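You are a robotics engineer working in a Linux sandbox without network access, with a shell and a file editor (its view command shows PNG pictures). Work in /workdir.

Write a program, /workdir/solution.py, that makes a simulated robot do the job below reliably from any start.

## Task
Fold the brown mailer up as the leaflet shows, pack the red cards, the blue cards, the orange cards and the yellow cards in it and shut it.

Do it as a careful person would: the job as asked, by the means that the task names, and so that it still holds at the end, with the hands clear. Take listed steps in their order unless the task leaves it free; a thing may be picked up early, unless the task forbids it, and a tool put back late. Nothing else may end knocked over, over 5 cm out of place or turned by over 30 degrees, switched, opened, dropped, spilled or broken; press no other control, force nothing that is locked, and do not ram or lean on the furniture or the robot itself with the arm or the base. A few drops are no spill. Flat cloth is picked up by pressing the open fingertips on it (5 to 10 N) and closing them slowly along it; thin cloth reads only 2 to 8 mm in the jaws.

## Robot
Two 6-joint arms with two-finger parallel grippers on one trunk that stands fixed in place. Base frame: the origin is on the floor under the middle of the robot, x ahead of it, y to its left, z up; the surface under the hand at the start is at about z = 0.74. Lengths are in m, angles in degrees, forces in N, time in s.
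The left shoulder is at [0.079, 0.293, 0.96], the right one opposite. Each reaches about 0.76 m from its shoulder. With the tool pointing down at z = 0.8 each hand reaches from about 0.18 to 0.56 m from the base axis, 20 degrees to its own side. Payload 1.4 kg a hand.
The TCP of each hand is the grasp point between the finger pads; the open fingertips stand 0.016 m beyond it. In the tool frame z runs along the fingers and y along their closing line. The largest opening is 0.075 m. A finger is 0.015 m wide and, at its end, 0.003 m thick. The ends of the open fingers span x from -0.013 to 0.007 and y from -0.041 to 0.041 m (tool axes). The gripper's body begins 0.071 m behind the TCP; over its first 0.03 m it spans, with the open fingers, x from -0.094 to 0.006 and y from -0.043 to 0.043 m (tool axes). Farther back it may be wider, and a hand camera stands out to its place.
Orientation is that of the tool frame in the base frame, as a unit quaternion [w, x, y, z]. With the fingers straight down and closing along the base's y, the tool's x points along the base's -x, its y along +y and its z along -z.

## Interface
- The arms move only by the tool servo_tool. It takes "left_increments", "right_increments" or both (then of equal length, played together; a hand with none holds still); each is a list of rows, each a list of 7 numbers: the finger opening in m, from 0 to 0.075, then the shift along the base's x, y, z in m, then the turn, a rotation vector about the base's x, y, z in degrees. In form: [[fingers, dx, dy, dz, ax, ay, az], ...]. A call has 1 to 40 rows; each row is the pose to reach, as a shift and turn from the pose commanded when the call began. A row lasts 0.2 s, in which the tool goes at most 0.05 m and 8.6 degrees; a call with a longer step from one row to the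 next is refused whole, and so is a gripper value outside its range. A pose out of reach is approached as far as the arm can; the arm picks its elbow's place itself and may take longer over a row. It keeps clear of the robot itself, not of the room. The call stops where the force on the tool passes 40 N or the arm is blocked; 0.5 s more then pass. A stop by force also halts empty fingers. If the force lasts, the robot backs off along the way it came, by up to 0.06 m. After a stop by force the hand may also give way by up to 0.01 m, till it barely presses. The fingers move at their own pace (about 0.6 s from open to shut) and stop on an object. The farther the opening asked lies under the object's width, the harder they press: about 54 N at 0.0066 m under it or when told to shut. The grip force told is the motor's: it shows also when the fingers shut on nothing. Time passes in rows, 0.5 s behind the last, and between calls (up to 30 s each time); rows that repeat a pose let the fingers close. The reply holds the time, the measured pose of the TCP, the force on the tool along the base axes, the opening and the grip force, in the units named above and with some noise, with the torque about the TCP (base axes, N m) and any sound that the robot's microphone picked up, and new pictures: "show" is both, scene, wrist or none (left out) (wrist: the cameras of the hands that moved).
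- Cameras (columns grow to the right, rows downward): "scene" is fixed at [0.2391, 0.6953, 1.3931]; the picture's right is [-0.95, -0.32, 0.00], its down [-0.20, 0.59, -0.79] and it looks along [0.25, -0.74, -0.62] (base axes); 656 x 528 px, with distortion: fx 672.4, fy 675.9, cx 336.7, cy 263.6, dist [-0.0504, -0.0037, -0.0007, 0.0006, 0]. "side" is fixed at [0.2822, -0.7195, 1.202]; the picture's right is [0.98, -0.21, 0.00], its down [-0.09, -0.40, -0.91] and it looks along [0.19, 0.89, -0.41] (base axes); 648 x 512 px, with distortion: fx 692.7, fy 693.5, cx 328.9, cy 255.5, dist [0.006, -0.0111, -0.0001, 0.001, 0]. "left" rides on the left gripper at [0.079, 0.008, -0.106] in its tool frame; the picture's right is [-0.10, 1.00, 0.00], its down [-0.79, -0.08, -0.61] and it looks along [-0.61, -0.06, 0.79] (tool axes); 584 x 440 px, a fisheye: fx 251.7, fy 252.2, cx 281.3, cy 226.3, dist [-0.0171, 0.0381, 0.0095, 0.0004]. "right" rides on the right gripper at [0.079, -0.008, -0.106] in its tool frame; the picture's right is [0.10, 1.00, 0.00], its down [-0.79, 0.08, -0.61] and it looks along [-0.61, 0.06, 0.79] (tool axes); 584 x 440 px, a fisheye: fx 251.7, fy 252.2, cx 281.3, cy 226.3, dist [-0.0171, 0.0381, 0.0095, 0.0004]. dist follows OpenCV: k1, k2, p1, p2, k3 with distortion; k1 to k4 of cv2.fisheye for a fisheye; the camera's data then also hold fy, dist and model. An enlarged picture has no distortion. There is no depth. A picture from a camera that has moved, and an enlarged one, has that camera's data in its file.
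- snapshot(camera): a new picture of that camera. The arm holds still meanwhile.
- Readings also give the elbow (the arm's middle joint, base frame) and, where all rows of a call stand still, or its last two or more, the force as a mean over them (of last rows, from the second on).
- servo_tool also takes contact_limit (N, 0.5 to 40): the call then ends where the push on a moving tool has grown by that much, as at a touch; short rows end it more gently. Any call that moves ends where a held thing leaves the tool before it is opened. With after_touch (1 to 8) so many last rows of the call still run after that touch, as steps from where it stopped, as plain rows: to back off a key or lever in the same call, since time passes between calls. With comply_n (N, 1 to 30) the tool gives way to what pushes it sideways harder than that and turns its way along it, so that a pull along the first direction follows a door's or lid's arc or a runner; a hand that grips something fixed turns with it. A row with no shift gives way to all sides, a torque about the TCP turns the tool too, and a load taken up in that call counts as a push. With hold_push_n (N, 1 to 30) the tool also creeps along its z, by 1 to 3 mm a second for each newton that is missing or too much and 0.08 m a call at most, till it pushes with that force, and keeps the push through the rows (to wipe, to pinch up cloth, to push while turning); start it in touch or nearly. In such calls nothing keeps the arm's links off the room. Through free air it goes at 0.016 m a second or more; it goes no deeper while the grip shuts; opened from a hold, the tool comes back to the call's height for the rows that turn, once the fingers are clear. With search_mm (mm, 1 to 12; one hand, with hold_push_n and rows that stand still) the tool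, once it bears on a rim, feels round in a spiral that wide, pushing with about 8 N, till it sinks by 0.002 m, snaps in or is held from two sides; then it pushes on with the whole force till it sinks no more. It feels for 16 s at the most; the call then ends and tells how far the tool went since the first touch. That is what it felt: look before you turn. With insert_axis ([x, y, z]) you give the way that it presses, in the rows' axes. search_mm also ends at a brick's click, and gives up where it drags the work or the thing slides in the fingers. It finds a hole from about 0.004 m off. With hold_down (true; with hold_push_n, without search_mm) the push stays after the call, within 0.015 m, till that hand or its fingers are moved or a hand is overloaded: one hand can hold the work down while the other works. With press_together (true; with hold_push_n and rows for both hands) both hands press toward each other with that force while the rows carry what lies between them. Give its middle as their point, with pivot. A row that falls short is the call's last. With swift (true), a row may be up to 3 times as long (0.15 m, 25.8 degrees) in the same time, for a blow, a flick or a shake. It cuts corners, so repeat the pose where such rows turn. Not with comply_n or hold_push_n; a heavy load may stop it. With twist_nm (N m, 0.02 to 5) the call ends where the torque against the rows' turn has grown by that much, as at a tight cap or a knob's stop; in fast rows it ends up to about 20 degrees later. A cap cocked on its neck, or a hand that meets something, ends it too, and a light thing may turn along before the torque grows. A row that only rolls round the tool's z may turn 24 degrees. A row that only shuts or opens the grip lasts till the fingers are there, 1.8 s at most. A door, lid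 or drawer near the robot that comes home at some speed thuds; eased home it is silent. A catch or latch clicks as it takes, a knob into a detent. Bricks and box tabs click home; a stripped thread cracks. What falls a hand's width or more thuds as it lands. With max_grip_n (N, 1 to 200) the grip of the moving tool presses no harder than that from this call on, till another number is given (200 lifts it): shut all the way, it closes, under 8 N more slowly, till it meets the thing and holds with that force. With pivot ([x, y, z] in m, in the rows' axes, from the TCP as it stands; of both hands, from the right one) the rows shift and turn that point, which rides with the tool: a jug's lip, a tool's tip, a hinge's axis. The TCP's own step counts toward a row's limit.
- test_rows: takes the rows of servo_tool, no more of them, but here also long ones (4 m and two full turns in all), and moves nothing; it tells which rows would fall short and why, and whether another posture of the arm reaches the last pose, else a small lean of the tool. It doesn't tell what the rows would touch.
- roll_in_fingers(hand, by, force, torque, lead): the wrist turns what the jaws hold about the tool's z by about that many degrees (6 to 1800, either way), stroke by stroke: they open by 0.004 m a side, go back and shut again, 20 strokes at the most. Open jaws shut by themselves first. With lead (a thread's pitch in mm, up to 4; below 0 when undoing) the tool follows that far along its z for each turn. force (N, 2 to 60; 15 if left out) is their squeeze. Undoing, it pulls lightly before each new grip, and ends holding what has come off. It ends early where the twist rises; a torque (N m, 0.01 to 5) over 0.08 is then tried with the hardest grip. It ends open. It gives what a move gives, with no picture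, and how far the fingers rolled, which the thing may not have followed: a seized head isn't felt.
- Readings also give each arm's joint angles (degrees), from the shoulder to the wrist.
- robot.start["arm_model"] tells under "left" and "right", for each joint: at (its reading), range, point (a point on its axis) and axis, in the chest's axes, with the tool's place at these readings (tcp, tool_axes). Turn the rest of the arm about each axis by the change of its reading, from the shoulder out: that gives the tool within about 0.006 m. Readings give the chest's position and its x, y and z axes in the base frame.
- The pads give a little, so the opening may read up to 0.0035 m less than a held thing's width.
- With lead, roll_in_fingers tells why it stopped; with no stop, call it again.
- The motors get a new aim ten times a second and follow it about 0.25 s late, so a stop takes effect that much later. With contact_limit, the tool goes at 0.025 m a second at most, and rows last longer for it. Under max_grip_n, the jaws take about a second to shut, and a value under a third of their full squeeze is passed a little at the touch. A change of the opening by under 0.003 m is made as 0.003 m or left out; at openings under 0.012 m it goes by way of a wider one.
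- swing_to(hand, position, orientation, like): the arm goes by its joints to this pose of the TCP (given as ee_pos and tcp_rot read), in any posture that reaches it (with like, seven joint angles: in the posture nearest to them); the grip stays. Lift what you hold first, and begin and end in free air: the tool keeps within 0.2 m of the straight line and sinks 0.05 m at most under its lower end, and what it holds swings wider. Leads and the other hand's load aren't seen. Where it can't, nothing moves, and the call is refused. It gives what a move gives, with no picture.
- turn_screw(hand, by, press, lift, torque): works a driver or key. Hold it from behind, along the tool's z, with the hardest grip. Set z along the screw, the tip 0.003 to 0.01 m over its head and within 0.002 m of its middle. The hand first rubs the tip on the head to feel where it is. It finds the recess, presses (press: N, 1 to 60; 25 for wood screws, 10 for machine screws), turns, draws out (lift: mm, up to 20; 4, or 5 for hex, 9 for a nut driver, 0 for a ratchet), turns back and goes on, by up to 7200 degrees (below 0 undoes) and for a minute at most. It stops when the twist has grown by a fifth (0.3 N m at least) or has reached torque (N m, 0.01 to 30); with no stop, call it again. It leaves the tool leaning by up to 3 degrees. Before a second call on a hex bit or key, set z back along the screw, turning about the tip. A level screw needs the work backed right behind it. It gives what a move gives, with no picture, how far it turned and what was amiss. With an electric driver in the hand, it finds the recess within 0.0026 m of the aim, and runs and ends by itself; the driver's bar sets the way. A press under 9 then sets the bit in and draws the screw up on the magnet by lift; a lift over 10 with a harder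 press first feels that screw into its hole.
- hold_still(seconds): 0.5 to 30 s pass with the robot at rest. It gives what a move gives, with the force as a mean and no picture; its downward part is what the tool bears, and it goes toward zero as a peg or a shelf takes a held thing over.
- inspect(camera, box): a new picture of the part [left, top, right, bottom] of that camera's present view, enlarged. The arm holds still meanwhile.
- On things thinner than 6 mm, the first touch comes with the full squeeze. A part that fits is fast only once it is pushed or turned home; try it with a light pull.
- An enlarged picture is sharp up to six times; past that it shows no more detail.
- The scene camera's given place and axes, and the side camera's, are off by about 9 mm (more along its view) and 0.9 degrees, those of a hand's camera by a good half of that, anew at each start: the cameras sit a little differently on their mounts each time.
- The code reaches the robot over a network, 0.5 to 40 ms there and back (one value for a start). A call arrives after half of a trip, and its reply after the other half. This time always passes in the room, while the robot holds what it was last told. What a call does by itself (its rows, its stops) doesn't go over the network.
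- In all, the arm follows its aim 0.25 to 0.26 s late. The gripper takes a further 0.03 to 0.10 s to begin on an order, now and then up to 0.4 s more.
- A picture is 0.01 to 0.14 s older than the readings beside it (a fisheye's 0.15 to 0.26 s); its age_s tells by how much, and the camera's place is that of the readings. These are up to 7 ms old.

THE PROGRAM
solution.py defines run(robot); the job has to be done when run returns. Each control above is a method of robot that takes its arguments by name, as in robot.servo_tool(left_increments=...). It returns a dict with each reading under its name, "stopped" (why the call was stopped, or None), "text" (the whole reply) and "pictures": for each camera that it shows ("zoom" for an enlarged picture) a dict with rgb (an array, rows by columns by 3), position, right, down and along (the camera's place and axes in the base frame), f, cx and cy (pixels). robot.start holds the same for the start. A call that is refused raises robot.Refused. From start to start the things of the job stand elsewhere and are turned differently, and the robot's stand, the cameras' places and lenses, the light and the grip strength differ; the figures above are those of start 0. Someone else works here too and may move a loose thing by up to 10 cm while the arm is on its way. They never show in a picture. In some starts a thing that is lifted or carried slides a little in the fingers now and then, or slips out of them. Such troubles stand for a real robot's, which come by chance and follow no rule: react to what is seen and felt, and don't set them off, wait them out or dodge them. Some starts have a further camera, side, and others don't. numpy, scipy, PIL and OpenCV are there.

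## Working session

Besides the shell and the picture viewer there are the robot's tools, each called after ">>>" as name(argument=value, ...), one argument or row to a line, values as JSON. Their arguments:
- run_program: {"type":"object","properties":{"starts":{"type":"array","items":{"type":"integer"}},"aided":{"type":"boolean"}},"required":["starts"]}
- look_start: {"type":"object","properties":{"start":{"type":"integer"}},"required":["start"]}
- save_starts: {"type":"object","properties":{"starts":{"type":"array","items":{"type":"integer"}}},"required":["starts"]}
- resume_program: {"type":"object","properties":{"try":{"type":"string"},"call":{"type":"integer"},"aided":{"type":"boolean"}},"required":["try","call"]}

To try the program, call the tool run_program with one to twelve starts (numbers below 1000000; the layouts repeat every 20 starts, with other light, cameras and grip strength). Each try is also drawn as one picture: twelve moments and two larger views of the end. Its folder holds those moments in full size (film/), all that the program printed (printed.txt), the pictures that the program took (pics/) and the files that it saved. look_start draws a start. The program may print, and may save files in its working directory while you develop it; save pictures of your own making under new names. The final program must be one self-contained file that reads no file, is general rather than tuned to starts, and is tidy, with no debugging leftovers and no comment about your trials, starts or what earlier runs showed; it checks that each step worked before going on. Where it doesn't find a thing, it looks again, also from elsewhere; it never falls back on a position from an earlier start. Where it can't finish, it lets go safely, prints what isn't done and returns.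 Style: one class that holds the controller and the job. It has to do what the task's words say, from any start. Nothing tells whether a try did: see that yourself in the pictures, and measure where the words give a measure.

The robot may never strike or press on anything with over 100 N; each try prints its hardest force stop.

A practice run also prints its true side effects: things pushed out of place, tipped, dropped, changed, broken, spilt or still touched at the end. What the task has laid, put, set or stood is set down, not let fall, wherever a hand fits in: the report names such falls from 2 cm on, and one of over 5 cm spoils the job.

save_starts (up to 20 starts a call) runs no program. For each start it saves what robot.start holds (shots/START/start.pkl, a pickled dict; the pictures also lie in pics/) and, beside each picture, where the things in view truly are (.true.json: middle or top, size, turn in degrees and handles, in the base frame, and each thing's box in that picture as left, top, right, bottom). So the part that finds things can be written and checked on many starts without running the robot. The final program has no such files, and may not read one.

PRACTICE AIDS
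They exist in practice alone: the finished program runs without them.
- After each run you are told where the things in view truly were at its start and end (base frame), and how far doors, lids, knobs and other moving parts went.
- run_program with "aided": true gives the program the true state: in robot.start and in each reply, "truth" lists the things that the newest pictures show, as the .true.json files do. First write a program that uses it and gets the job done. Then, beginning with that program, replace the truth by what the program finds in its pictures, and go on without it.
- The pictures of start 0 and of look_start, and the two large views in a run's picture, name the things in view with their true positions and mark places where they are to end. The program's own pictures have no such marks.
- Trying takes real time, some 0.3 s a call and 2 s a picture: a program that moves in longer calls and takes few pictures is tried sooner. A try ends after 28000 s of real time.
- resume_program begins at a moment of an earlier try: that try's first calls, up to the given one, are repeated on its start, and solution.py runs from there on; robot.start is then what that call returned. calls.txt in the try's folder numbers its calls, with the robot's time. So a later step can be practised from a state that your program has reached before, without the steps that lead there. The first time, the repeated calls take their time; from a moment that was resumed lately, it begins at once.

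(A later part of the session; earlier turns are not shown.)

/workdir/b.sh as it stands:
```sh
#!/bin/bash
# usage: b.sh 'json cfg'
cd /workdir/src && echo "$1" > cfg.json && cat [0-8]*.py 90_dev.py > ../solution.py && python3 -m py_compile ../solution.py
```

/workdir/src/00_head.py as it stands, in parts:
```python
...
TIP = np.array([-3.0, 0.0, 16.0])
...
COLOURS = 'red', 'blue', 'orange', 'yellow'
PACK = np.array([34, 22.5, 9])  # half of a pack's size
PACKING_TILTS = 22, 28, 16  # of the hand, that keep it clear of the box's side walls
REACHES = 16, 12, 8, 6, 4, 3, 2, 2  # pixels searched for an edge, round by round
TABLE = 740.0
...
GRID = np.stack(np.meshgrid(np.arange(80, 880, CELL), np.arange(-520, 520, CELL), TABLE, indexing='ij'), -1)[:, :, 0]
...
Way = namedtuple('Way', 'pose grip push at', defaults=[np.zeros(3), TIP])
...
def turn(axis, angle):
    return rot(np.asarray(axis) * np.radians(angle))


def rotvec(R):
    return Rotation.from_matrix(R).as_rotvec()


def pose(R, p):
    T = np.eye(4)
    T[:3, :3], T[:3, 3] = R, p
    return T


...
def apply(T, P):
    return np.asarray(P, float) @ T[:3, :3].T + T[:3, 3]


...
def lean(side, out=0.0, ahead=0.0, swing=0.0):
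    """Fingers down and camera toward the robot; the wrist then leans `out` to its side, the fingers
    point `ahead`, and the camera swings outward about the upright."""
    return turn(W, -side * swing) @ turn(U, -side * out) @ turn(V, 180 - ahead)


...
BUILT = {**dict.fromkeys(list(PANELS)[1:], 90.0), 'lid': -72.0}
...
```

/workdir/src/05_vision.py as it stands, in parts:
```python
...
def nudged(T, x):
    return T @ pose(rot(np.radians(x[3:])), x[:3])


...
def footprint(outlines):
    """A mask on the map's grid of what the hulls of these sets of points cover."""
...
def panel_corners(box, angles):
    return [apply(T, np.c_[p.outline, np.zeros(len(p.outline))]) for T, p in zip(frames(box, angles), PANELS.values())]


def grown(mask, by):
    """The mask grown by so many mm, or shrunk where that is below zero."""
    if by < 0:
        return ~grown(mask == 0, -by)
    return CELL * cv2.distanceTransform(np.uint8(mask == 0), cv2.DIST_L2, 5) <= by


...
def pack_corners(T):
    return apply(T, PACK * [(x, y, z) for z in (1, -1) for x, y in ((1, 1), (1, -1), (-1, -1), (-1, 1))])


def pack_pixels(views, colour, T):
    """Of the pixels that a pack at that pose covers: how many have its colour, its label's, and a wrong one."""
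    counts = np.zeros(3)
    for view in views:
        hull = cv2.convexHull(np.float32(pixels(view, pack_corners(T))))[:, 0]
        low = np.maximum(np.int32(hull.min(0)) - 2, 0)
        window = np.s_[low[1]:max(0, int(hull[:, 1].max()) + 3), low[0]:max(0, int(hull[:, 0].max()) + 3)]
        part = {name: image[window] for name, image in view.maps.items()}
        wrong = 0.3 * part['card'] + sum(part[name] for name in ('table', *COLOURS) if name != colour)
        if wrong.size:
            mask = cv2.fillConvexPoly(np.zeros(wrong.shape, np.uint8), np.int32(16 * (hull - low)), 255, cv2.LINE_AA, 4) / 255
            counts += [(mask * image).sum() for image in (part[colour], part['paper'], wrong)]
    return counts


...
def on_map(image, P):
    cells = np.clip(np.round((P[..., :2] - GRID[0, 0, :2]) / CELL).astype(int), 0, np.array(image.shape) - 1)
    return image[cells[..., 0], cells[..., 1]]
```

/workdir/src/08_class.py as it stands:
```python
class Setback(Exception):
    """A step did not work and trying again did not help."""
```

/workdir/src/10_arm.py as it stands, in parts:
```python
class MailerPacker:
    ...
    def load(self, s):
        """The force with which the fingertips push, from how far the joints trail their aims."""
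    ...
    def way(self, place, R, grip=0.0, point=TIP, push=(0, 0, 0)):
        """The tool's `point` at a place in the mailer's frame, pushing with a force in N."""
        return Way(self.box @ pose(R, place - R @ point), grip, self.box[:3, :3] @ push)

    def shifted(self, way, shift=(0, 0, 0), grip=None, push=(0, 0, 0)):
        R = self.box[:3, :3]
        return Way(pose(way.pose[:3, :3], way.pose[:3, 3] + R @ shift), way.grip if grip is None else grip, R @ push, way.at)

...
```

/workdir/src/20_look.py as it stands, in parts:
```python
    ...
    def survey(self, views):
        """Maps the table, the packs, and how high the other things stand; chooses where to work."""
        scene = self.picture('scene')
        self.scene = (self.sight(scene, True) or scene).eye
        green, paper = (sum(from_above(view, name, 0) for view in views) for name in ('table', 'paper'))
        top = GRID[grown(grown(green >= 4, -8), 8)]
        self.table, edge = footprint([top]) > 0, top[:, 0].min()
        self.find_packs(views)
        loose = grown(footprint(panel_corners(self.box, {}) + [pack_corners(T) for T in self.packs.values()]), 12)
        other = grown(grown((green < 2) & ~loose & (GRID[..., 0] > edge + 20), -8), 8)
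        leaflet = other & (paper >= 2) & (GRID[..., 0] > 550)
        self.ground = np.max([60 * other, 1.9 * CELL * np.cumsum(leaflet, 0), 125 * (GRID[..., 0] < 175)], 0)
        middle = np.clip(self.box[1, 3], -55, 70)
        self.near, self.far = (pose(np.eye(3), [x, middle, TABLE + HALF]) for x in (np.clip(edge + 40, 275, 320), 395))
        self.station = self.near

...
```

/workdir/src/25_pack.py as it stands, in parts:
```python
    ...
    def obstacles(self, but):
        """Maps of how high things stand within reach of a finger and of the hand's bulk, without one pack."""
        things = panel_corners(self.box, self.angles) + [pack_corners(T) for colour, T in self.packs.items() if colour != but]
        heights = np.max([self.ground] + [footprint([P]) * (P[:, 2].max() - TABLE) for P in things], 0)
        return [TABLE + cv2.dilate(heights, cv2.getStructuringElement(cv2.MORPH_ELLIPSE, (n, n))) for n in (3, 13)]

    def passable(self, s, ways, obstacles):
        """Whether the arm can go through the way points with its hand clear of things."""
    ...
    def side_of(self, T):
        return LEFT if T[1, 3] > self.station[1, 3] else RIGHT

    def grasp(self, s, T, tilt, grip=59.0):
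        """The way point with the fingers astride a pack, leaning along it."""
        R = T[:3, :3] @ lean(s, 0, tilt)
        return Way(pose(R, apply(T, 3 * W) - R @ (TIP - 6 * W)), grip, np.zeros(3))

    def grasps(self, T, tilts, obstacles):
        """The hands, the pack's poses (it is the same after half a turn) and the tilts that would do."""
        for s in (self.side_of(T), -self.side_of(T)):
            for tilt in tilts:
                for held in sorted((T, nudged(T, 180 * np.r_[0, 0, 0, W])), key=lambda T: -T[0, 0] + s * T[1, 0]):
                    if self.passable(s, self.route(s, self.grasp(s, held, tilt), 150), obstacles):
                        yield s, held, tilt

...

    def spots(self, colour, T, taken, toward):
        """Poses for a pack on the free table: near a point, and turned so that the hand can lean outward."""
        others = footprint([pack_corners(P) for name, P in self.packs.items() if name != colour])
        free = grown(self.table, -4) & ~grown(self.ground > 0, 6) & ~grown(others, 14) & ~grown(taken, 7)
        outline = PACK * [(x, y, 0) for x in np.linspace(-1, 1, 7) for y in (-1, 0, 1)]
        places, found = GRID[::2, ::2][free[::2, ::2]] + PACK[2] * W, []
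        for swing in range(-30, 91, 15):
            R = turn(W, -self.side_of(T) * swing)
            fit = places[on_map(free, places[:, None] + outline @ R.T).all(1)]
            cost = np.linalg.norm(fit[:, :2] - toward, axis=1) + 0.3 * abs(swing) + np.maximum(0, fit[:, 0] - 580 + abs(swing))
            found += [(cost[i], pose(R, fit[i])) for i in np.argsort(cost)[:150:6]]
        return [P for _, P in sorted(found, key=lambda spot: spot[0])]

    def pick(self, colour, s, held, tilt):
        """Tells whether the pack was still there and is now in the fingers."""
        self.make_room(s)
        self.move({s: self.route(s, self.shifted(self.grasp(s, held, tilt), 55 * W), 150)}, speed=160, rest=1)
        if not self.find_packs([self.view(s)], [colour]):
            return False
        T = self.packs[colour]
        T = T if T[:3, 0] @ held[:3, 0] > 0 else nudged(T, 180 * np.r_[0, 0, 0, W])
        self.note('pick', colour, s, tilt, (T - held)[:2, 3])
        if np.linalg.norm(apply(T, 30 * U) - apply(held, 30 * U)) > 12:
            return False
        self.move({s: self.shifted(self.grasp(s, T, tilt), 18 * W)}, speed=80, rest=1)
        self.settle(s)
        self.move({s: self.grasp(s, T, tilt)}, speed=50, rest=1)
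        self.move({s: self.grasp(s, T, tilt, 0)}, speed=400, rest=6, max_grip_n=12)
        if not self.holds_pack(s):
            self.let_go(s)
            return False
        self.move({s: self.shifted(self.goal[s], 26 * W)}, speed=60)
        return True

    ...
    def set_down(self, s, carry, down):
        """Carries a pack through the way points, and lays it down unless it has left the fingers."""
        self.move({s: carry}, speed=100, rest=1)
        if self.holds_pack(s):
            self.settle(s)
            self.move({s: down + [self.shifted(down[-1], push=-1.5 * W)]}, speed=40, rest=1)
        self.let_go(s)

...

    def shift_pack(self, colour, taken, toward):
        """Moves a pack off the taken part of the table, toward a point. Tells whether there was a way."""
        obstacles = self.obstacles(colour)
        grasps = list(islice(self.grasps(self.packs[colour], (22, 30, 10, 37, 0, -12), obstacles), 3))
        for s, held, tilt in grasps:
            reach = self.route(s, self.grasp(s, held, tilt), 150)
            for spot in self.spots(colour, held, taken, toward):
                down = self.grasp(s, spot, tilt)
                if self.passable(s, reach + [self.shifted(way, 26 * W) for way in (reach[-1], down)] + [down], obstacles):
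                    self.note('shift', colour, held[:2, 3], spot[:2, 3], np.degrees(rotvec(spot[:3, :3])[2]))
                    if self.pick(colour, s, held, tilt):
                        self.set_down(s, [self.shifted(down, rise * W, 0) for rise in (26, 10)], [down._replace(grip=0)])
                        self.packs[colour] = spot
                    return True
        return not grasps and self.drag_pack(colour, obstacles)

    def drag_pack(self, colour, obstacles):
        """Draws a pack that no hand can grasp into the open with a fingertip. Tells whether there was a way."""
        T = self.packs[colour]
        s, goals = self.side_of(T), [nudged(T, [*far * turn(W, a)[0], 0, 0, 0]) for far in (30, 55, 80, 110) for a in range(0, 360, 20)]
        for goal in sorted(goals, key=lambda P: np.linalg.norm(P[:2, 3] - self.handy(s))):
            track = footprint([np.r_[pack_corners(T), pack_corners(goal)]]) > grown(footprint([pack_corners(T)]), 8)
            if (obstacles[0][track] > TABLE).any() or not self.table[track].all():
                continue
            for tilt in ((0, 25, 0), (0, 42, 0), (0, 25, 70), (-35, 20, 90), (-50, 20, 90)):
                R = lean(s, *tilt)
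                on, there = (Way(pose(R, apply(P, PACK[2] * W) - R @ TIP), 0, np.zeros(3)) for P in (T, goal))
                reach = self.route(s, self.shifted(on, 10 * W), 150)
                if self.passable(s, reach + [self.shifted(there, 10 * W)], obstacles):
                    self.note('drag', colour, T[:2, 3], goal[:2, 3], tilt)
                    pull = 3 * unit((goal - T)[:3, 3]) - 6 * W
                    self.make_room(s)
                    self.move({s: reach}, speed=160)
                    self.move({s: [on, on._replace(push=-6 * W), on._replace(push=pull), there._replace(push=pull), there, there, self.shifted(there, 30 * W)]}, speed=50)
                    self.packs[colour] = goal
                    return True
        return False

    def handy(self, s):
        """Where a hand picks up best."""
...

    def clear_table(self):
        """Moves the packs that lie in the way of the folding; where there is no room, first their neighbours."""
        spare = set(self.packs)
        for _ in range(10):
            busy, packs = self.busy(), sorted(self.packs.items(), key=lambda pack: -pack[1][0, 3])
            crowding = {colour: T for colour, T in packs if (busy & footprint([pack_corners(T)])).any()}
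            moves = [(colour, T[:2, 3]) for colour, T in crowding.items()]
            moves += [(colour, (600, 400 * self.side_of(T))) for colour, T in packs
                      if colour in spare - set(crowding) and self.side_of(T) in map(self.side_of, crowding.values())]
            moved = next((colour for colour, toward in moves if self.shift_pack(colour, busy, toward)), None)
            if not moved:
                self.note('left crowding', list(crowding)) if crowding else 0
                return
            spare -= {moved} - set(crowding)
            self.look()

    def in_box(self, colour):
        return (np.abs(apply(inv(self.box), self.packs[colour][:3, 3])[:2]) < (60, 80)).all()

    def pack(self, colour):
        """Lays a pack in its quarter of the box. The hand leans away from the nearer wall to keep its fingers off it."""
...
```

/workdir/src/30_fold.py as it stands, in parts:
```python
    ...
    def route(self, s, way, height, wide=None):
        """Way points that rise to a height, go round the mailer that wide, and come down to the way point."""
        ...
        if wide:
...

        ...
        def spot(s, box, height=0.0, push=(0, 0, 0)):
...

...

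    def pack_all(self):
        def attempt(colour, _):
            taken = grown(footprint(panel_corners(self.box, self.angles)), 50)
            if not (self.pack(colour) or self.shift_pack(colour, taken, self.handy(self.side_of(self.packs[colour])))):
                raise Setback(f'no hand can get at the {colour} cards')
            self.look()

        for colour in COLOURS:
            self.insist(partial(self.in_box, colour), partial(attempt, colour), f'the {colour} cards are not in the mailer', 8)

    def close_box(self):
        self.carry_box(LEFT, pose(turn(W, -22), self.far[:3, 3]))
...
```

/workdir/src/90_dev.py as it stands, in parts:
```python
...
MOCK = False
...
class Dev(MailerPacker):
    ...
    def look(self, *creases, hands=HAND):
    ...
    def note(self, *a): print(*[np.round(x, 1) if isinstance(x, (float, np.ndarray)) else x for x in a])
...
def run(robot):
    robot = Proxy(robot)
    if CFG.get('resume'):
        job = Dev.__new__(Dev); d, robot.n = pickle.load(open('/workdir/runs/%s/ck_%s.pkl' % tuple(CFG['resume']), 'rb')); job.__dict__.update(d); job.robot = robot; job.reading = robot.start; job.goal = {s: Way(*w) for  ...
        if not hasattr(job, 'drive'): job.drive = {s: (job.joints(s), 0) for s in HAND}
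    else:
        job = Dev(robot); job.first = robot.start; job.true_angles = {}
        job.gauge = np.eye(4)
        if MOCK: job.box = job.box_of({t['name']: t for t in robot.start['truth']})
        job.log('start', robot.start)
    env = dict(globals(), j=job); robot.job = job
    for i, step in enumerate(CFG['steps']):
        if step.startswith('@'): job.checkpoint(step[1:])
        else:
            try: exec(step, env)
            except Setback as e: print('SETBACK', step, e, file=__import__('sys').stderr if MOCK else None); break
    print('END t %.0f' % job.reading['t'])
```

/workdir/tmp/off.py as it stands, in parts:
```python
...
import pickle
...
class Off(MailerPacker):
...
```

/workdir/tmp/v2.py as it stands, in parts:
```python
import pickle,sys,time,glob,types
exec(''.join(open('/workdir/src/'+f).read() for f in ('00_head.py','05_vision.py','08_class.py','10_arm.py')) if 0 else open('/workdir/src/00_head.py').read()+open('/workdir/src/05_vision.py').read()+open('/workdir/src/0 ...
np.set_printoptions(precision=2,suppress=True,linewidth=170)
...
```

View /workdir/tmp/m1.png

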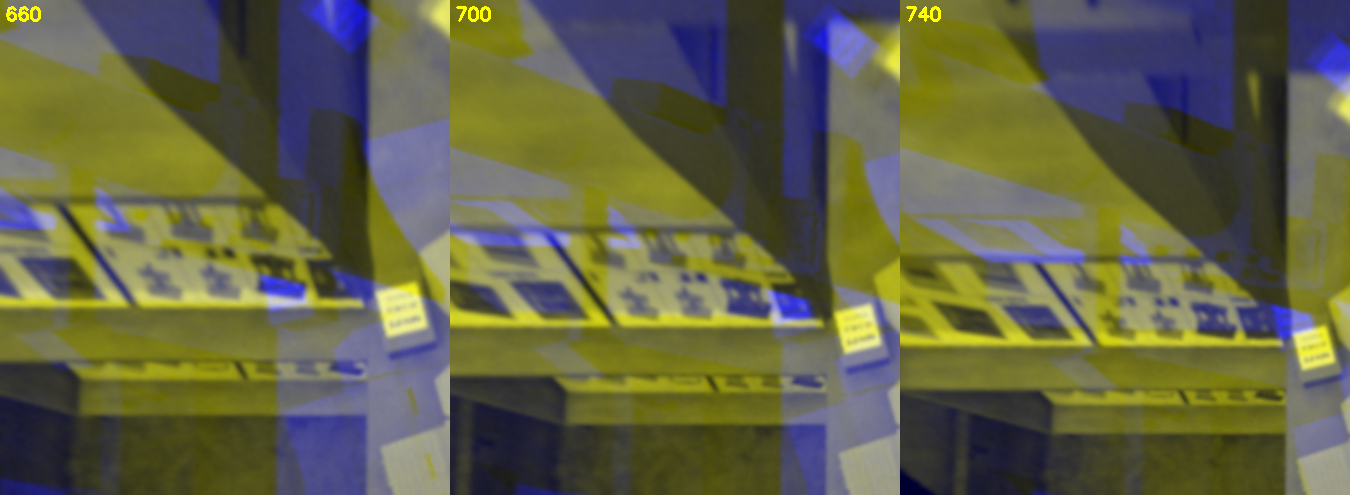

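```bash
cd /workdir && python3 - <<'E'
import re
p='src/25_pack.py'; t=open(p).read()
a=t.index('    def spots('); b=t.index('    def pick(')
t=t[:a]+'''    def spots(self, colour, s, taken, toward):
        """Poses for a pack on the free table: near a point, and turned so that the hand can lean outward."""
        others = footprint([pack_corners(P) for name, P in self.packs.items() if name != colour])
        free = grown(self.table, -4) & ~grown(self.ground > 0, 6) & ~grown(others, 14) & ~grown(taken, 6) & (GRID[..., 0] > 360)
        outline = PACK * [(x, y, 0) for x in np.linspace(-1, 1, 7) for y in np.linspace(-1, 1, 5)]
        places, found = GRID[::2, ::2][free[::2, ::2]] + PACK[2] * W, []
        for swing in range(-30, 91, 15):
            R = turn(W, -s * swing)
            fit = places[on_map(free, places[:, None] + outline @ R.T).all(1)]
            cost = np.linalg.norm(fit[:, :2] - toward, axis=1) + 0.3 * abs(swing) + np.maximum(0, fit[:, 0] - 580 + abs(swing))
            found += [(cost[i], pose(R, fit[i])) for i in np.argsort(cost)[:150:6]]
        return [P for _, P in sorted(found, key=lambda spot: spot[0])]

'''+t[b:]
t=t.replace("self.spots(colour, held, taken, toward)","self.spots(colour, s, taken, toward)")
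t=t.replace("grasps = list(islice(self.grasps(self.packs[colour], (22, 30, 10, 37, 0, -12), obstacles), 3))","grasps = list(islice(self.grasps(self.packs[colour], TILTS, obstacles), 3))")
a=t.index("        s, goals = self.side_of(T)"); b=t.index("            for tilt in ((0, 25, 0)")
t=t[:a]+'''        s, here = self.side_of(T), grown(footprint([pack_corners(T)]), 8)
        goals = [nudged(T, [*far * turn(W, a)[0], 0, 0, 0]) for far in range(30, 160, 25) for a in range(0, 360, 15)]
        for goal in sorted(goals, key=lambda P: np.linalg.norm(P[:2, 3] - self.handy(s))):
            track = footprint([np.r_[pack_corners(T), pack_corners(goal)]]) > here
            if (obstacles[0][track] > TABLE).any() or not self.table[track].all() or not any(self.grasps(goal, TILTS, obstacles)):
                continue
'''+t[b:]
t=t.replace("if (busy & footprint([pack_corners(T)])).any()}","if (grown(busy, -4) & footprint([pack_corners(T)])).any()}")
open(p,'w').write(t)
p='src/00_head.py'; t=open(p).read()
t=t.replace("PACKING_TILTS = 22","TILTS = 22, 30, 10, 37, 0, -12  # of the hand along a pack that it takes\nPACKING_TILTS = 22")
open(p,'w').write(t)
p='src/20_look.py'; t=open(p).read()
t=t.replace("np.max([60 * other,","np.max([60 * (other & self.table),")
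t=t.replace("middle = np.clip(self.box[1, 3], -55, 70)","middle = np.clip(min(self.box[1, 3], top[:, 1].max() - 290), -55, 70)")
open(p,'w').write(t)
E
cat tmp/w5.py tmp/w7.py
```

```text
exec(open('/workdir/tmp/off.py').read())
keep=pickle.load(open('/workdir/tmp/w1.pkl','rb')); tiles=[]; maps={}
for d in sorted(glob.glob('/workdir/runs/072*')):
    j=offline(d); j.box,j.trim,j.stand,eyes=keep[j.n]; views=[v._replace(eye=e) for (_,_,v),e in zip(j.tour(),eyes)]; p=j.robot.start['pictures']['scene']
    j.picture=lambda c: View(p,materials(p['rgb']),camera_pose(p),(9,.9)); j.survey(views); G=j.box@inv(j.true); row=''
    for c,P in j.packs.items():
        t=j.T[c+' cards']; T=G@pose(turn(W,t['yaw']+90),1000*np.array(t['centre'])); k=pack_pixels(views,c,P); row+=' %s %s'%((P-T)[:2,3],(100*k/k.sum()).astype(int))
    print(j.n,j.near[:2,3],row,'scene',(j.scene-camera_pose(p))[:3,3])
    pickle.dump({k:getattr(j,k) for k in ('table','ground','near','far','packs','box')},open('/workdir/tmp/maps/%d.pkl'%(j.n%20),'wb'))
    im=np.uint8(np.stack([np.minimum(j.ground,255),100*j.table,255*footprint(panel_corners(j.box,{})+[pack_corners(T) for T in j.packs.values()])],-1))[::-1,::-1]; tiles.append(cv2.resize(im,None,fx=1.5,fy=1.5,interpolation=0))
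mont(tiles,3,'/workdir/tmp/m1.png')
exec(open('/workdir/tmp/off.py').read())
import os
M0=pickle.load(open('/workdir/tmp/maps/0.pkl','rb')); REF={-90:(234,-310),-40:(306,-308),-15:(310,-382),10:(372,-338),-65:(238,-383)}
for n in range(20):
    if n in (0,1,15,17,18): continue
    T=truth_of(n); m=T['brown mailer']; box=pose(turn(W,m['yaw']+90),[*1000*np.array(m['centre'][:2]),741.5]); r=T.get('pink ticket roll')
    if r: d=1000*np.array(r['centre'][:2])-REF[int(r['yaw'])]
    else:
        st=pickle.load(open('/workdir/shots/%d/start.pkl'%n,'rb')); V_=[View(p,materials(p['rgb']),camera_pose(p),0) for p in st['pictures'].values()]
        g=sum(from_above(v,'table',0) for v in V_)>0; free=(M0['table']&(M0['ground']==0))*1.0-.6
        d=np.array(max(((a,b) for a in range(-100,151,50) for b in range(-200,101,50)),key=lambda d:(np.roll(free,(d[0]//4,d[1]//4),(0,1))*g).sum()),float)
    sh=lambda im: cv2.warpAffine(np.float32(im),np.float32([[1,0,d[1]/4],[0,1,d[0]/4]]),im.shape[::-1],flags=cv2.INTER_NEAREST,borderMode=cv2.BORDER_REPLICATE)
    y=np.clip(box[1,3],-55,70); packs={c:pose(turn(W,T[c+' cards']['yaw']+90),1000*np.array(T[c+' cards']['centre'])) for c in COLOURS}
    ground=sh(M0['ground']); ground[grown(footprint([pack_corners(P) for P in packs.values()]),4)]=0
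    print(n,d,bool(r),end='; ')
    pickle.dump(dict(table=sh(M0['table'])>0,ground=ground,near=pose(np.eye(3),[np.clip(215+d[0],275,320),y,741.5]),far=pose(np.eye(3),[395,y,741.5]),packs=packs,box=box),open('/workdir/tmp/maps/%d.pkl'%n,'wb'))
```

```bash
cd /workdir && sed -i "s/y=np.clip(box\[1,3\],-55,70);/y=np.clip(min(box[1,3],328+d[1]-290),-55,70);/" tmp/w7.py && python3 tmp/w5.py >/dev/null && python3 tmp/w7.py >/dev/null; ./b.sh '{"steps":["j.survey(0)","j.park(1,-1)","j.arrange()","print(\"--\");j.box=j.station=j.far;j.angles=dict(BUILT);j.look()","j.pack_all()"]}' && (time (python3 dev/mock2.py 0,1,2,3,4,5,6,7,8,9 -v > tmp/a.txt 2>&1 & python3 dev/mock2.py 10,11,12,13,14,15,16,17,18,19 -v > tmp/b.txt 2>&1; wait)); cat tmp/a.txt tmp/b.txt | grep -v '^pick\|^$\|^opening\|^!!' | tr '\n' ';' | sed 's/END t [0-9]*;/\n/g; s/  */ /g' | cut -c1-600; grep -h '^!!' tmp/a.txt tmp/b.txt | grep -v "'park:" | cut -c1-200 | head -20
```

```text
shift blue [ 505.1 -168. ] [ 512. -208.] 0.0;drag yellow [604. -81.8] [ 487.3 -139.2] (0, 42, 0);shift yellow [ 487.3 -139.2] [ 600. -200.] 0.0;--;
shift blue [ 446.7 -246.9] [ 568. -312.] 0.0;shift orange [555.9 211.6] [568. 208.] 0.0;left crowding ['red'];shift orange [568. 208.] [568. 208.] 0.0;left crowding ['red'];--;
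shift blue [ 459. -262.] [ 472. -312.] 15.0;--;drag red [499. 140.] [419. 140.] (0, 25, 0);
shift red [448. 149.] [512. 168.] 15.0;shift blue [ 426. -285.] [ 632. -256.] 0.0;--;
shift blue [ 552. -226.] [ 560. -240.] 0.0;shift yellow [ 477. -230.] [ 584. -320.] 0.0;shift red [392. 205.] [448. 224.] -75.0;--;drag orange [581. 177.] [427.9 152.8] (0, 25, 0);
shift blue [ 458. -214.] [ 504. -256.] -15.0;shift red [421. 218.] [496. 224.] -75.0;--;
shift blue [ 390. -210.] [ 616. -216.] 0.0;shift orange [548. 232.] [568. 280.] 15.0;shift red [435. 255.] [536. 208.] -30.0;--;
drag yellow [ 403. -216.] [ 430. -202.8] (0, 25, 0);shift yellow [ 430. -202.8] [ 616. -224.] 0.0;shift red [397. 191.] [464. 264.] 0.0;--;drag blue [ 539. -239.] [ 503.9 -167.1] (0, 25, 0);
shift blue [ 430. -209.] [ 576. -216.] 0.0;drag red [372. 279.] [445.1 246.5] (0, 25, 0);shift orange [527. 233.] [568. 280.] 15.0;shift red [445.1 246.5] [536. 208.] -30.0;--;
shift yellow [ 471. -219.] [ 512. -224.] 0.0;shift orange [440. 196.] [488. 216.] -60.0;shift blue [ 399. -230.] [ 560. -288.] 15.0;--;drag red [623. 177.] [571. 194.9] (0, 42, 0);shift red [571. 194.9] [424. 168.] 0.0;
dry run done: 135 calls 229 s;SETBACK j.pack_all() no hand can get at the yellow cards;SETBACK j.pack_all() no hand can get at the yellow cards;SETBACK j.pack_all() no hand can get at the red cards;drag yellow [553. -80.] [ 459.4 -127.7] (0, 25, 0);shift yellow [ 459.4 -127.7] [ 512. -128.] 0.0;shift red [388. 308.] [560. 240.] 15.0;shift blue [ 381. -149.] [ 560. -192.] 45.0;--;
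shift red [483. 324.] [504. 320.] 15.0;--;drag yellow [688. -86.] [ 537. -120.9] (-35, 20, 90);
left crowding ['yellow', 'blue'];left crowding ['yellow', 'blue'];--;drag red [701. 286.] [585.8 182.3] (0, 42, 0);drag blue [ 578. -150.] [ 425.8 -179.6] (0, 25, 70);
shift blue [ 540. -140.] [ 544. -152.] 0.0;shift red [448. 262.] [584. 280.] -30.0;shift yellow [ 422. -175.] [ 560. -224.] -15.0;--;drag orange [552. 206.] [431.5 254.7] (0, 25, 0);
drag blue [ 595. -200.] [ 494.6 -230.7] (0, 25, 0);--;shift orange [585. 191.] [432. 184.] 0.0;drag yellow [ 673. -243.] [ 518.1 -237.6] (0, 42, 0);
shift blue [ 439.9 -102.4] [ 512. -120.] 0.0;shift red [406.5 289. ] [576. 240.] 0.0;--;drag yellow [ 584.9 -144.6] [ 431.3 -123.5] (0, 25, 0);
shift yellow [ 593. -160.] [ 576. -240.] 0.0;shift blue [ 430. -307.] [ 488. -304.] 60.0;drag orange [685. 132.] [589.8 176.4] (0, 42, 0);left crowding ['red'];drag red [415. 184.] [422.3 154.9] (0, 25, 0);shift red [422.3 154.9] [496. 176.] -75.0;--;shift orange [589.8 176.4] [432. 144.] 0.0;
left crowding ['yellow', 'blue'];drag blue [ 608.9 -113.4] [ 456. -138.5] (0, 42, 0);shift blue [ 456. -138.5] [ 512. -144.] 0.0;left crowding ['yellow'];--;drag orange [702.7 321.2] [553.7 278.5] (0, 42, 0);
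drag orange [645. -9.1] [599.1 85.3] (-35, 20, 90);shift orange [599.1 85.3] [584. 96.] 0.0;shift red [503.2 77.1] [680. 104.] -15.0;--;
shift red [569. 189.] [568. 192.] 0.0;shift blue [ 342. -214.] [ 496. -216.] 75.0;--;drag orange [704. 225.] [602.6 197.8] (0, 42, 0);drag yellow [ 568. -185.] [ 438.2 -178.2] (0, 25, 0);
dry run done: 111 calls 196 s;
!! 1 call 37 ['arrange:1316', 'insist:1302', 'attempt:1312', 'slide:1039'] {'body right': (27, ('4/6', 4))}
real	2m20.088s
user	3m33.175s
sys	0m0.444s
```

```bash
cd /workdir && cat > tmp/w9.py <<'E'
exec(open('/workdir/tmp/off.py').read())
for n,c in ((17,'yellow'),(12,'yellow'),(11,'yellow'),(12,'red'),(17,'orange'),(14,'yellow'),(18,'orange'),(16,'orange')):
    st=pickle.load(open('/workdir/shots/%d/start.pkl'%n,'rb')); j=Off(types.SimpleNamespace(start=st)); j.__dict__.update(pickle.load(open('/workdir/tmp/maps/%d.pkl'%n,'rb')))
    j.box=j.station=j.far; j.angles=dict(BUILT); T=j.packs[c]; s=j.side_of(T); ob=j.obstacles(c); ok=[]
    for out in (20,0,-20,-35,-50):
      for ahead in (20,32,42,52,62):
        for swing in (0,45,90):
            R=lean(s,out,ahead,swing); on=Way(pose(R,apply(T,9*W)-R@TIP),0,np.zeros(3))
            if j.passable(s,j.route(s,j.shifted(on,3*W),150),ob): ok.append((out,ahead,swing))
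    print(n,c,T[:2,3],ok)
E
python3 tmp/w9.py
```

```text
17 yellow [ 729.2 -101.4] []
12 yellow [ 674. -137.] [(20, 42, 0), (0, 42, 0), (0, 52, 0), (-20, 52, 0), (-35, 20, 90)]
11 yellow [688. -86.] [(20, 42, 0), (-20, 42, 45), (-35, 20, 90), (-35, 32, 45), (-35, 42, 45)]
12 red [701. 286.] [(20, 42, 0), (0, 42, 0), (-20, 42, 0), (-35, 20, 45), (-35, 20, 90), (-35, 32, 90), (-35, 42, 0), (-50, 20, 45), (-50, 20, 90), (-50, 32, 90), (-50, 42, 0)]
17 orange [702.7 321.2] [(0, 42, 0), (-20, 42, 0), (-35, 20, 45), (-35, 42, 0), (-50, 42, 0)]
14 yellow [ 673. -243.] [(20, 42, 0), (0, 42, 0), (0, 52, 0), (-20, 42, 0), (-20, 52, 0), (-35, 20, 45), (-35, 20, 90), (-35, 42, 0), (-35, 52, 0), (-50, 20, 45), (-50, 42, 0)]
18 orange [645.   -9.1] []
16 orange [685. 132.] [(20, 42, 0), (20, 52, 0), (0, 42, 0), (0, 52, 0), (-20, 52, 0), (-35, 20, 90), (-35, 32, 90), (-35, 42, 90), (-50, 20, 90), (-50, 32, 90), (-50, 42, 90)]
```

```bash
cd /workdir && cat > tmp/w9.py <<'E'
exec(open('/workdir/tmp/off.py').read())
for n,c in ((17,'yellow'),(12,'yellow')):
    st=pickle.load(open('/workdir/shots/%d/start.pkl'%n,'rb')); j=Off(types.SimpleNamespace(start=st)); j.__dict__.update(pickle.load(open('/workdir/tmp/maps/%d.pkl'%n,'rb')))
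    j.box=j.station=j.far; j.angles=dict(BUILT); T=j.packs[c]; j.packs={c:T}; s=j.side_of(T); ob=j.obstacles(c); ok=[]; ok2=[]; ob0=[o*0+TABLE for o in ob]
    for out in (20,0,-20,-35,-50):
      for ahead in (20,32,42,52,62):
        for swing in (-25,0,25,45,90):
            R=lean(s,out,ahead,swing); on=Way(pose(R,apply(T,9*W)-R@TIP),0,np.zeros(3))
            if j.passable(s,j.route(s,j.shifted(on,3*W),150),ob): ok.append((out,ahead,swing))
            elif j.passable(s,j.route(s,j.shifted(on,3*W),150),ob0): ok2.append((out,ahead,swing))
    print(n,c,T[:2,3],ok,'\n blocked',ok2, 'leaflet',GRID[j.ground[:,105]>5,0,0][GRID[j.ground[:,105]>5,0,0]>500][:1])
E
python3 tmp/w9.py
```

```text
17 yellow [ 729.2 -101.4] [(20, 52, 0), (-20, 52, 25), (-35, 52, 25), (-50, 52, 25)] 
 blocked [(20, 52, -25), (-20, 52, 45), (-35, 42, 45), (-35, 52, 45), (-50, 20, 90), (-50, 32, 90), (-50, 42, 45), (-50, 42, 90), (-50, 52, 45), (-50, 52, 90)] leaflet [772.]
12 yellow [ 674. -137.] [(20, 32, -25), (20, 42, 0), (0, 42, 0), (0, 52, 0), (-20, 42, 25), (-20, 52, 0), (-35, 20, 90), (-35, 42, 25)] 
 blocked [(20, 42, -25), (20, 42, 25), (20, 52, -25), (20, 52, 0), (20, 52, 25), (0, 42, 25), (0, 52, -25), (0, 52, 25), (0, 52, 45), (-20, 32, 45), (-20, 42, 45), (-20, 52, 25), (-20, 52, 45), (-35, 32, 45), (-35, 32, 90), (-35, 42, 45), (-35, 42, 90), (-35, 52, 0), (-35, 52, 25), (-35, 52, 45), (-35, 52, 90), (-50, 20, 45), (-50, 20, 90), (-50, 32, 25), (-50, 32, 45), (-50, 32, 90), (-50, 42, 25), (-50, 42, 45), (-50, 42, 90), (-50, 52, 0), (-50, 52, 25), (-50, 52, 45), (-50, 52, 90)] leaflet [784.]
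```

```bash
cd /workdir && python3 - <<'E'
p='src/25_pack.py'; t=open(p).read()
t=t.replace('''    def spots(self, colour, s, taken, toward):
        """Poses for a pack on the free table: near a point, and turned so that the hand can lean outward."""
        others = footprint([pack_corners(P) for name, P in self.packs.items() if name != colour])
        free = grown(self.table, -4) & ~grown(self.ground > 0, 6) & ~grown(others, 14) & ~grown(taken, 6) & (GRID[..., 0] > 360)
''','''    def spots(self, s, taken, toward):
        """Poses for a pack on the free table: near a point, and turned so that the hand can lean outward."""
        free = grown(self.table, -4) & ~grown(taken | (self.ground > 0), 6) & (GRID[..., 0] > 360)
''')
a=t.index('    def shift_pack('); b=t.index("            for tilt in ((0, 25, 0)")
t=t[:a]+'''    def shift_pack(self, colour, taken, toward):
        """Moves a pack off the taken part of the table, toward a point. Tells whether there was a way."""
        obstacles = self.obstacles(colour)
        taken = taken | covered([T for name, T in self.packs.items() if name != colour], 8)
        grasps = list(islice(self.grasps(self.packs[colour], TILTS, obstacles), 3))
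        for s, held, tilt in grasps:
            reach = self.route(s, self.grasp(s, held, tilt), 150)
            for spot in self.spots(s, taken, toward):
                down = self.grasp(s, spot, tilt)
                if self.passable(s, reach + [self.shifted(way, 26 * W) for way in (reach[-1], down)] + [down], obstacles):
                    self.note('shift', colour, held[:2, 3], spot[:2, 3], np.degrees(rotvec(spot[:3, :3])[2]))
                    if self.pick(colour, s, held, tilt):
                        self.set_down(s, [self.shifted(down, rise * W, 0) for rise in (26, 10)], [down._replace(grip=0)])
                        self.packs[colour] = spot
                    return True
        return not grasps and self.drag_pack(colour, obstacles)

    def drag_pack(self, colour, obstacles):
        """Draws a pack that no hand can grasp into the open with a fingertip. Tells whether there was a way."""
        def distance(P):
            return np.linalg.norm(P[:2, 3] - self.handy(s))

        T = self.packs[colour]
        s, here = self.side_of(T), covered([T], 8)
        goals = [nudged(T, [*far * turn(W, a)[0], 0, 0, 0]) for far in range(30, 210, 25) for a in range(0, 360, 10)]
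        for goal in sorted(goals, key=distance)[:120]:
            track = footprint([np.r_[pack_corners(T), pack_corners(goal)]]) > here
            if (obstacles[0][track] > TABLE).any() or not self.table[track].all():
                continue
            if distance(goal) > distance(T) - 40 and not any(self.grasps(goal, TILTS, obstacles)):
                continue
'''+t[b:]
t=t.replace("((0, 25, 0), (0, 42, 0), (0, 25, 70), (-35, 20, 90), (-50, 20, 90))","DRAG_TILTS")
a=t.index('    def clear_table('); b=t.index("    def in_box(")
t=t[:a]+'''    def lying_on(self, taken):
        """The packs that lie on a part of the table, the farthest first."""
        found = [colour for colour, T in self.packs.items() if (covered([T]) & grown(taken, -4)).any()]
        return sorted(found, key=lambda colour: -self.packs[colour][0, 3])

    def evict(self, taken, but=()):
        """Moves one of the packs off a part of the table. Tells whether there was a way."""
        return any(self.shift_pack(colour, taken, self.packs[colour][:2, 3]) for colour in self.lying_on(taken) if colour not in but)

    def clear_table(self):
        """Moves the packs that lie in the way of the folding; where there is no room, first their neighbours."""
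        for _ in range(10):
            busy = self.busy()
            crowding = self.lying_on(busy)
            wanted = (spot for T in map(self.packs.get, crowding) for spot in self.spots(self.side_of(T), busy, T[:2, 3])[:40])
            if not (self.evict(busy) or any(self.evict(busy | covered([spot], 10), crowding) for spot in wanted)):
                self.note('left crowding', list(crowding)) if crowding else 0
                return
            self.look()

'''+t[b:]
open(p,'w').write(t)
p='src/00_head.py'; t=open(p).read()
t=t.replace("PACKING_TILTS = 22","DRAG_TILTS = (0, 25, 0), (0, 42, 0), (0, 25, 70), (-35, 20, 90), (20, 52, 0), (-20, 52, 25)\nPACKING_TILTS = 22")
open(p,'w').write(t)
p='src/05_vision.py'; t=open(p).read()
t=t.replace("def pack_pixels(",'''def covered(packs, margin=0):
    return grown(footprint(map(pack_corners, packs)), margin)


def pack_pixels(''')
open(p,'w').write(t)
p='src/30_fold.py'; t=open(p).read()
a=t.index('    def pack_all('); b=t.index("        for colour in COLOURS:\n            self.insist")
t=t[:a]+'''    def pack_all(self):
        def attempt(colour, _):
            T = self.packs[colour]
            handy, taken = self.handy(self.side_of(T)), grown(footprint(panel_corners(self.box, self.angles)), 50)
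            approach = grown(footprint([[T[:2, 3], T[:2, 3] - (120, 0)]]), 45)
            if not (self.pack(colour) or self.shift_pack(colour, taken, handy)
                    or self.evict(taken | approach, COLOURS[:COLOURS.index(colour) + 1])):
                raise Setback(f'no hand can get at the {colour} cards')
            self.look()

'''+t[b:]
open(p,'w').write(t)
p='src/90_dev.py'; t=open(p).read()
t=t.replace("file=__import__('sys').stderr if MOCK else None","file=None")
open(p,'w').write(t)
E
cat > tmp/mockall.sh <<'E'
cd /workdir
python3 dev/mock2.py ${1:-0,1,2,3,4,5,6,7,8,9} -v > tmp/a.txt 2>&1 & python3 dev/mock2.py ${2:-10,11,12,13,14,15,16,17,18,19} -v > tmp/b.txt 2>&1; wait
cat tmp/a.txt tmp/b.txt | grep -v '^pick\|^$\|^opening\|^!!\|^pinch\|^dry' | tr '\n' ';' | sed 's/END t [0-9]*;/\n/g; s/  */ /g; s/\.[0-9]*//g' | cut -c1-600; grep -h '^!!' tmp/a.txt tmp/b.txt | grep -v "'park:" | cut -c1-200 | head -20
E
./b.sh '{"steps":["print(j.robot._r.tag);j.survey(0)","j.park(1,-1)","j.arrange()","print(\"--\");j.box=j.station=j.far;j.angles=dict(BUILT);j.look()","j.pack_all()"]}' && time bash tmp/mockall.sh
```

```text
0;drag yellow [604 -81] [ 584 -210] (0, 42, 0);shift blue [ 505 -168 ] [ 504 -216] 90;--;drag yellow [ 584 -210] [ 429 -213] (0, 25, 0);
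1;shift blue [ 446 -246] [ 568 -312] 0;shift orange [555 211] [600 208] 0;shift red [446 152] [512 184] 0;--;
2;shift blue [ 459 -262] [ 472 -312] 15;--;drag red [499 140] [419 140] (0, 25, 0);
3;shift red [448 149] [512 168] 15;shift blue [ 426 -285] [ 632 -256] 0;--;
4;shift blue [ 552 -226] [ 560 -240] 0;shift yellow [ 477 -230] [ 584 -320] 0;shift red [392 205] [448 224] -75;--;drag orange [581 177] [430 139] (0, 25, 0);
5;shift blue [ 458 -214] [ 504 -256] -15;shift red [421 218] [496 224] -75;--;
6;shift blue [ 390 -210] [ 616 -216] 0;shift orange [548 232] [560 224] 0;shift orange [560 224] [560 216] 15;shift red [435 255] [504 272] 15;--;
7;drag yellow [ 403 -216] [ 430 -202] (0, 25, 0);shift yellow [ 430 -202] [ 616 -224] 0;shift red [397 191] [464 264] 0;--;drag blue [ 539 -239] [ 497 -170] (0, 25, 0);
8;shift blue [ 430 -209] [ 576 -216] 0;drag red [372 279] [447 253 ] (0, 25, 0);shift orange [527 233] [560 224] 0;shift orange [560 224] [560 216] 15;shift red [447 253 ] [504 272] 15;--;
9;shift yellow [ 471 -219] [ 512 -224] 0;shift orange [440 196] [488 216] -60;shift blue [ 399 -230] [ 560 -288] 15;--;drag red [623 177] [483 109] (0, 42, 0);drag red [483 109] [426 164] (0, 25, 0);
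10;drag yellow [553 -80] [ 455 -119] (0, 25, 0);shift yellow [ 455 -119] [ 512 -120] 0;shift red [388 308] [560 240] 15;shift blue [ 381 -149] [ 552 -192] 45;--;
11;shift red [483 324] [504 320] 15;--;drag yellow [688 -86] [ 488 -132] (-35, 20, 90);
12;left crowding ['yellow', 'blue'];drag yellow [ 674 -137] [ 624 -112] (0, 42, 0);drag blue [ 578 -150] [ 425 -179] (0, 25, 70);drag yellow [ 624 -112] [ 558 -157] (0, 42, 0);shift yellow [ 558 -157] [ 504 -176] 90;shift blue [ 425 -179] [ 464 -448] 15;--;drag red [701 286] [557 177] (0, 42, 0);
13;shift blue [ 540 -140] [ 544 -152] 0;shift red [448 262] [584 280] -30;shift yellow [ 422 -175] [ 560 -224] -15;--;drag orange [552 206] [427 244 ] (0, 25, 0);
14;drag blue [ 595 -200] [ 474 -248] (0, 25, 0);shift blue [ 474 -248] [ 504 -256] -15;--;shift orange [585 191] [432 184] 0;drag yellow [ 673 -243] [ 469 -218 ] (0, 42, 0);
15;shift blue [ 439 -102] [ 512 -120] 0;shift red [406 289 ] [576 240] 0;--;drag yellow [ 584 -144] [ 431 -123] (0, 25, 0);
16;shift yellow [ 593 -160] [ 576 -240] 0;shift blue [ 430 -307] [ 488 -304] 60;drag orange [685 132] [586 167] (0, 42, 0);shift orange [586 167] [616 168] 0;shift orange [616 168] [632 168] 0;shift orange [632 168] [656 168] 0;shift orange [656 168] [624 112] 0;shift orange [624 112] [664 144] 0;drag orange [664 144] [541 188] (0, 42, 0);drag orange [541 188] [561 165] (0, 25, 0);drag red [415 184] [427 156] (0, 25, 0);shift red [427 156] [608 104] 0;--;drag red [608 104] [428 104] (0, 42, 0);
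17;left crowding ['yellow', 'blue'];drag blue [ 608 -113] [ 431 -142] (0, 42, 0);drag yellow [ 729 -101] [ 531 -155] (-20, 52, 25);shift blue [ 431 -142] [ 608 -144] 0;--;drag orange [702 321] [501 282] (0, 42, 0);
18;drag orange [645 -9] [565 123] (-35, 20, 90);shift red [503 77] [648 104] -15;--;shift red [648 104] [432 136] 15;drag orange [565 123] [436 144] (0, 25, 0);drag orange [436 144] [406 143] (0, 25, 0);drag yellow [ 611 -333] [ 425 -246] (0, 25, 0);
19;shift red [569 189] [568 192] 0;shift blue [ 342 -214] [ 496 -216] 75;--;drag orange [704 225] [554 184] (0, 42, 0);drag orange [554 184] [436 239] (0, 25, 0);drag yellow [ 568 -185] [ 441 -155] (0, 25, 0);
!! 1 call 52 ['arrange:1330', 'insist:1316', 'attempt:1326', 'slide:1053'] {'body right': (27, ('4/6', 4))}
real	0m55.561s
user	1m49.791s
sys	0m0.276s
```

```bash
cd /workdir && ./b.sh '{"steps":["print(j.robot._r.tag);j.survey(0)","j.look()","j.crease_lid()","j.crease_walls()","j.crease_ears()","j.build_side(RIGHT,1)","j.build_side(LEFT,0)","j.pack_all()","j.close_box()"]}' && (python3 dev/mock2.py 11 -v > tmp/a.txt 2>&1 & python3 dev/mock2.py 3 -v > tmp/b.txt 2>&1; wait); grep -h '^!!\|SETB\|Error\|^dry' tmp/a.txt tmp/b.txt | sed "s/'insist:[0-9]*', 'attempt:[0-9]*', //; s/'crease:[0-9]*', //" | cut -c1-230 | head -70
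```

```text
!! 11 call 52 ['crease_lid:1343', 'crease_wing:1032', 'fold_over:1002'] {'arms': (21, ('18/24', (4, 10, 'held')))}
!! 11 call 86 ['crease_walls:1346', 'crease_back_wall:1119'] {'card left': (4, ('2/3', ('lid', (-9, -15, 16))))}
!! 11 call 102 ['crease_walls:1347', 'crease_front_wall:1041', 'fold_over:1006'] {'arms': (20, ('0/11', (7, 8, 'held')))}
!! 11 call 124 ['crease_ears:1355', 'crease_ear:1135'] {'ik left': (5, ('13/14', 'j3'))}
!! 11 call 169 ['build_side:1363', 'roll_side:1203'] {'card left': (-1, ('2/3', (('front ear', -1), (-12, -6, -5))))}
!! 11 call 175 ['build_side:1363', 'roll_side:1210'] {'card left': (-1, ('4/5', (('front ear', -1), (-17, -6, -17))))}
!! 11 call 191 ['build_side:1363', 'roll_side:1203'] {'card right': (-1, ('2/3', (('front ear', 1), (-12, 6, -5))))}
!! 11 call 197 ['build_side:1363', 'roll_side:1210'] {'card right': (-1, ('4/5', (('front ear', 1), (-17, 6, -17))))}
!! 11 call 278 ['close_box:1380', 'raise_lid:1244'] {'card right': (2, ('25/26', ('lid', (4, 12, -23))))}
!! 11 call 282 ['close_box:1380', 'raise_lid:1249'] {'ik left': (3, ('6/11', 'j3'))}
dry run done: 306 calls 680 s
!! 3 call 45 ['crease_lid:1341', 'crease_flap:1079', 'lift_panel:1027', 'insist:1316', 'attempt:1025', 'look:1432', 'park:951'] {'ik right': (-1, ('3/16', 'j3'))}
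!! 3 call 66 ['crease_lid:1343', 'crease_wing:1032', 'fold_over:1002'] {'arms': (22, ('18/24', (4, 10, 'held')))}
!! 3 call 100 ['crease_walls:1346', 'crease_back_wall:1119'] {'card left': (3, ('0/3', ('lid', (-9, -18, 16))))}
!! 3 call 105 ['crease_walls:1347', 'crease_front_wall:1040', 'lift_panel:1027', 'insist:1316', 'attempt:1024', 'pinch_up:972'] {'body right': (24, ('7/8', 9))}
!! 3 call 111 ['crease_walls:1347', 'crease_front_wall:1041', 'fold_over:1000'] {'ik right': (4, ('12/15', 'j3'))}
!! 3 call 116 ['crease_walls:1347', 'crease_front_wall:1041', 'fold_over:1006'] {'arms': (21, ('0/11', (7, 8, 'held')))}
!! 3 call 156 ['crease_ears:1355', 'crease_ear:1135'] {'ik right': (5, ('13/14', 'j3'))}
!! 3 call 185 ['build_side:1363', 'roll_side:1203'] {'card left': (-1, ('2/3', (('front ear', -1), (-12, -6, -5))))}
!! 3 call 191 ['build_side:1363', 'roll_side:1210'] {'card left': (-1, ('4/5', (('front ear', -1), (-17, -6, -17))))}
!! 3 call 207 ['build_side:1363', 'roll_side:1203'] {'card right': (-1, ('2/3', (('front ear', 1), (-12, 6, -5))))}
!! 3 call 213 ['build_side:1363', 'roll_side:1210'] {'card right': (-1, ('4/5', (('front ear', 1), (-17, 6, -17))))}
!! 3 call 290 ['close_box:1380', 'raise_lid:1244'] {'card right': (2, ('25/26', ('lid', (4, 12, -23))))}
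!! 3 call 298 ['close_box:1382', 'hold_wall:1255', 'settle:562'] {'card left': (3, ('0/2', (('outer', 1), (4, 2, 16))))}
dry run done: 318 calls 692 s
```

```bash
cd /workdir && ./b.sh '{"truth":2,"steps":["j.find_blank()","j.survey(j.calibrate())","j.look()","@cal","j.arrange()","@arr","j.crease_lid()","@lid","j.crease_walls()","@walls","j.crease_ears()","@ears","j.build_side(RIGHT,1)","@side1","j.build_side(LEFT,0)","@side2","j.pack_all()","@packed","j.close_box()"]}'
```

```text
(no output)
```

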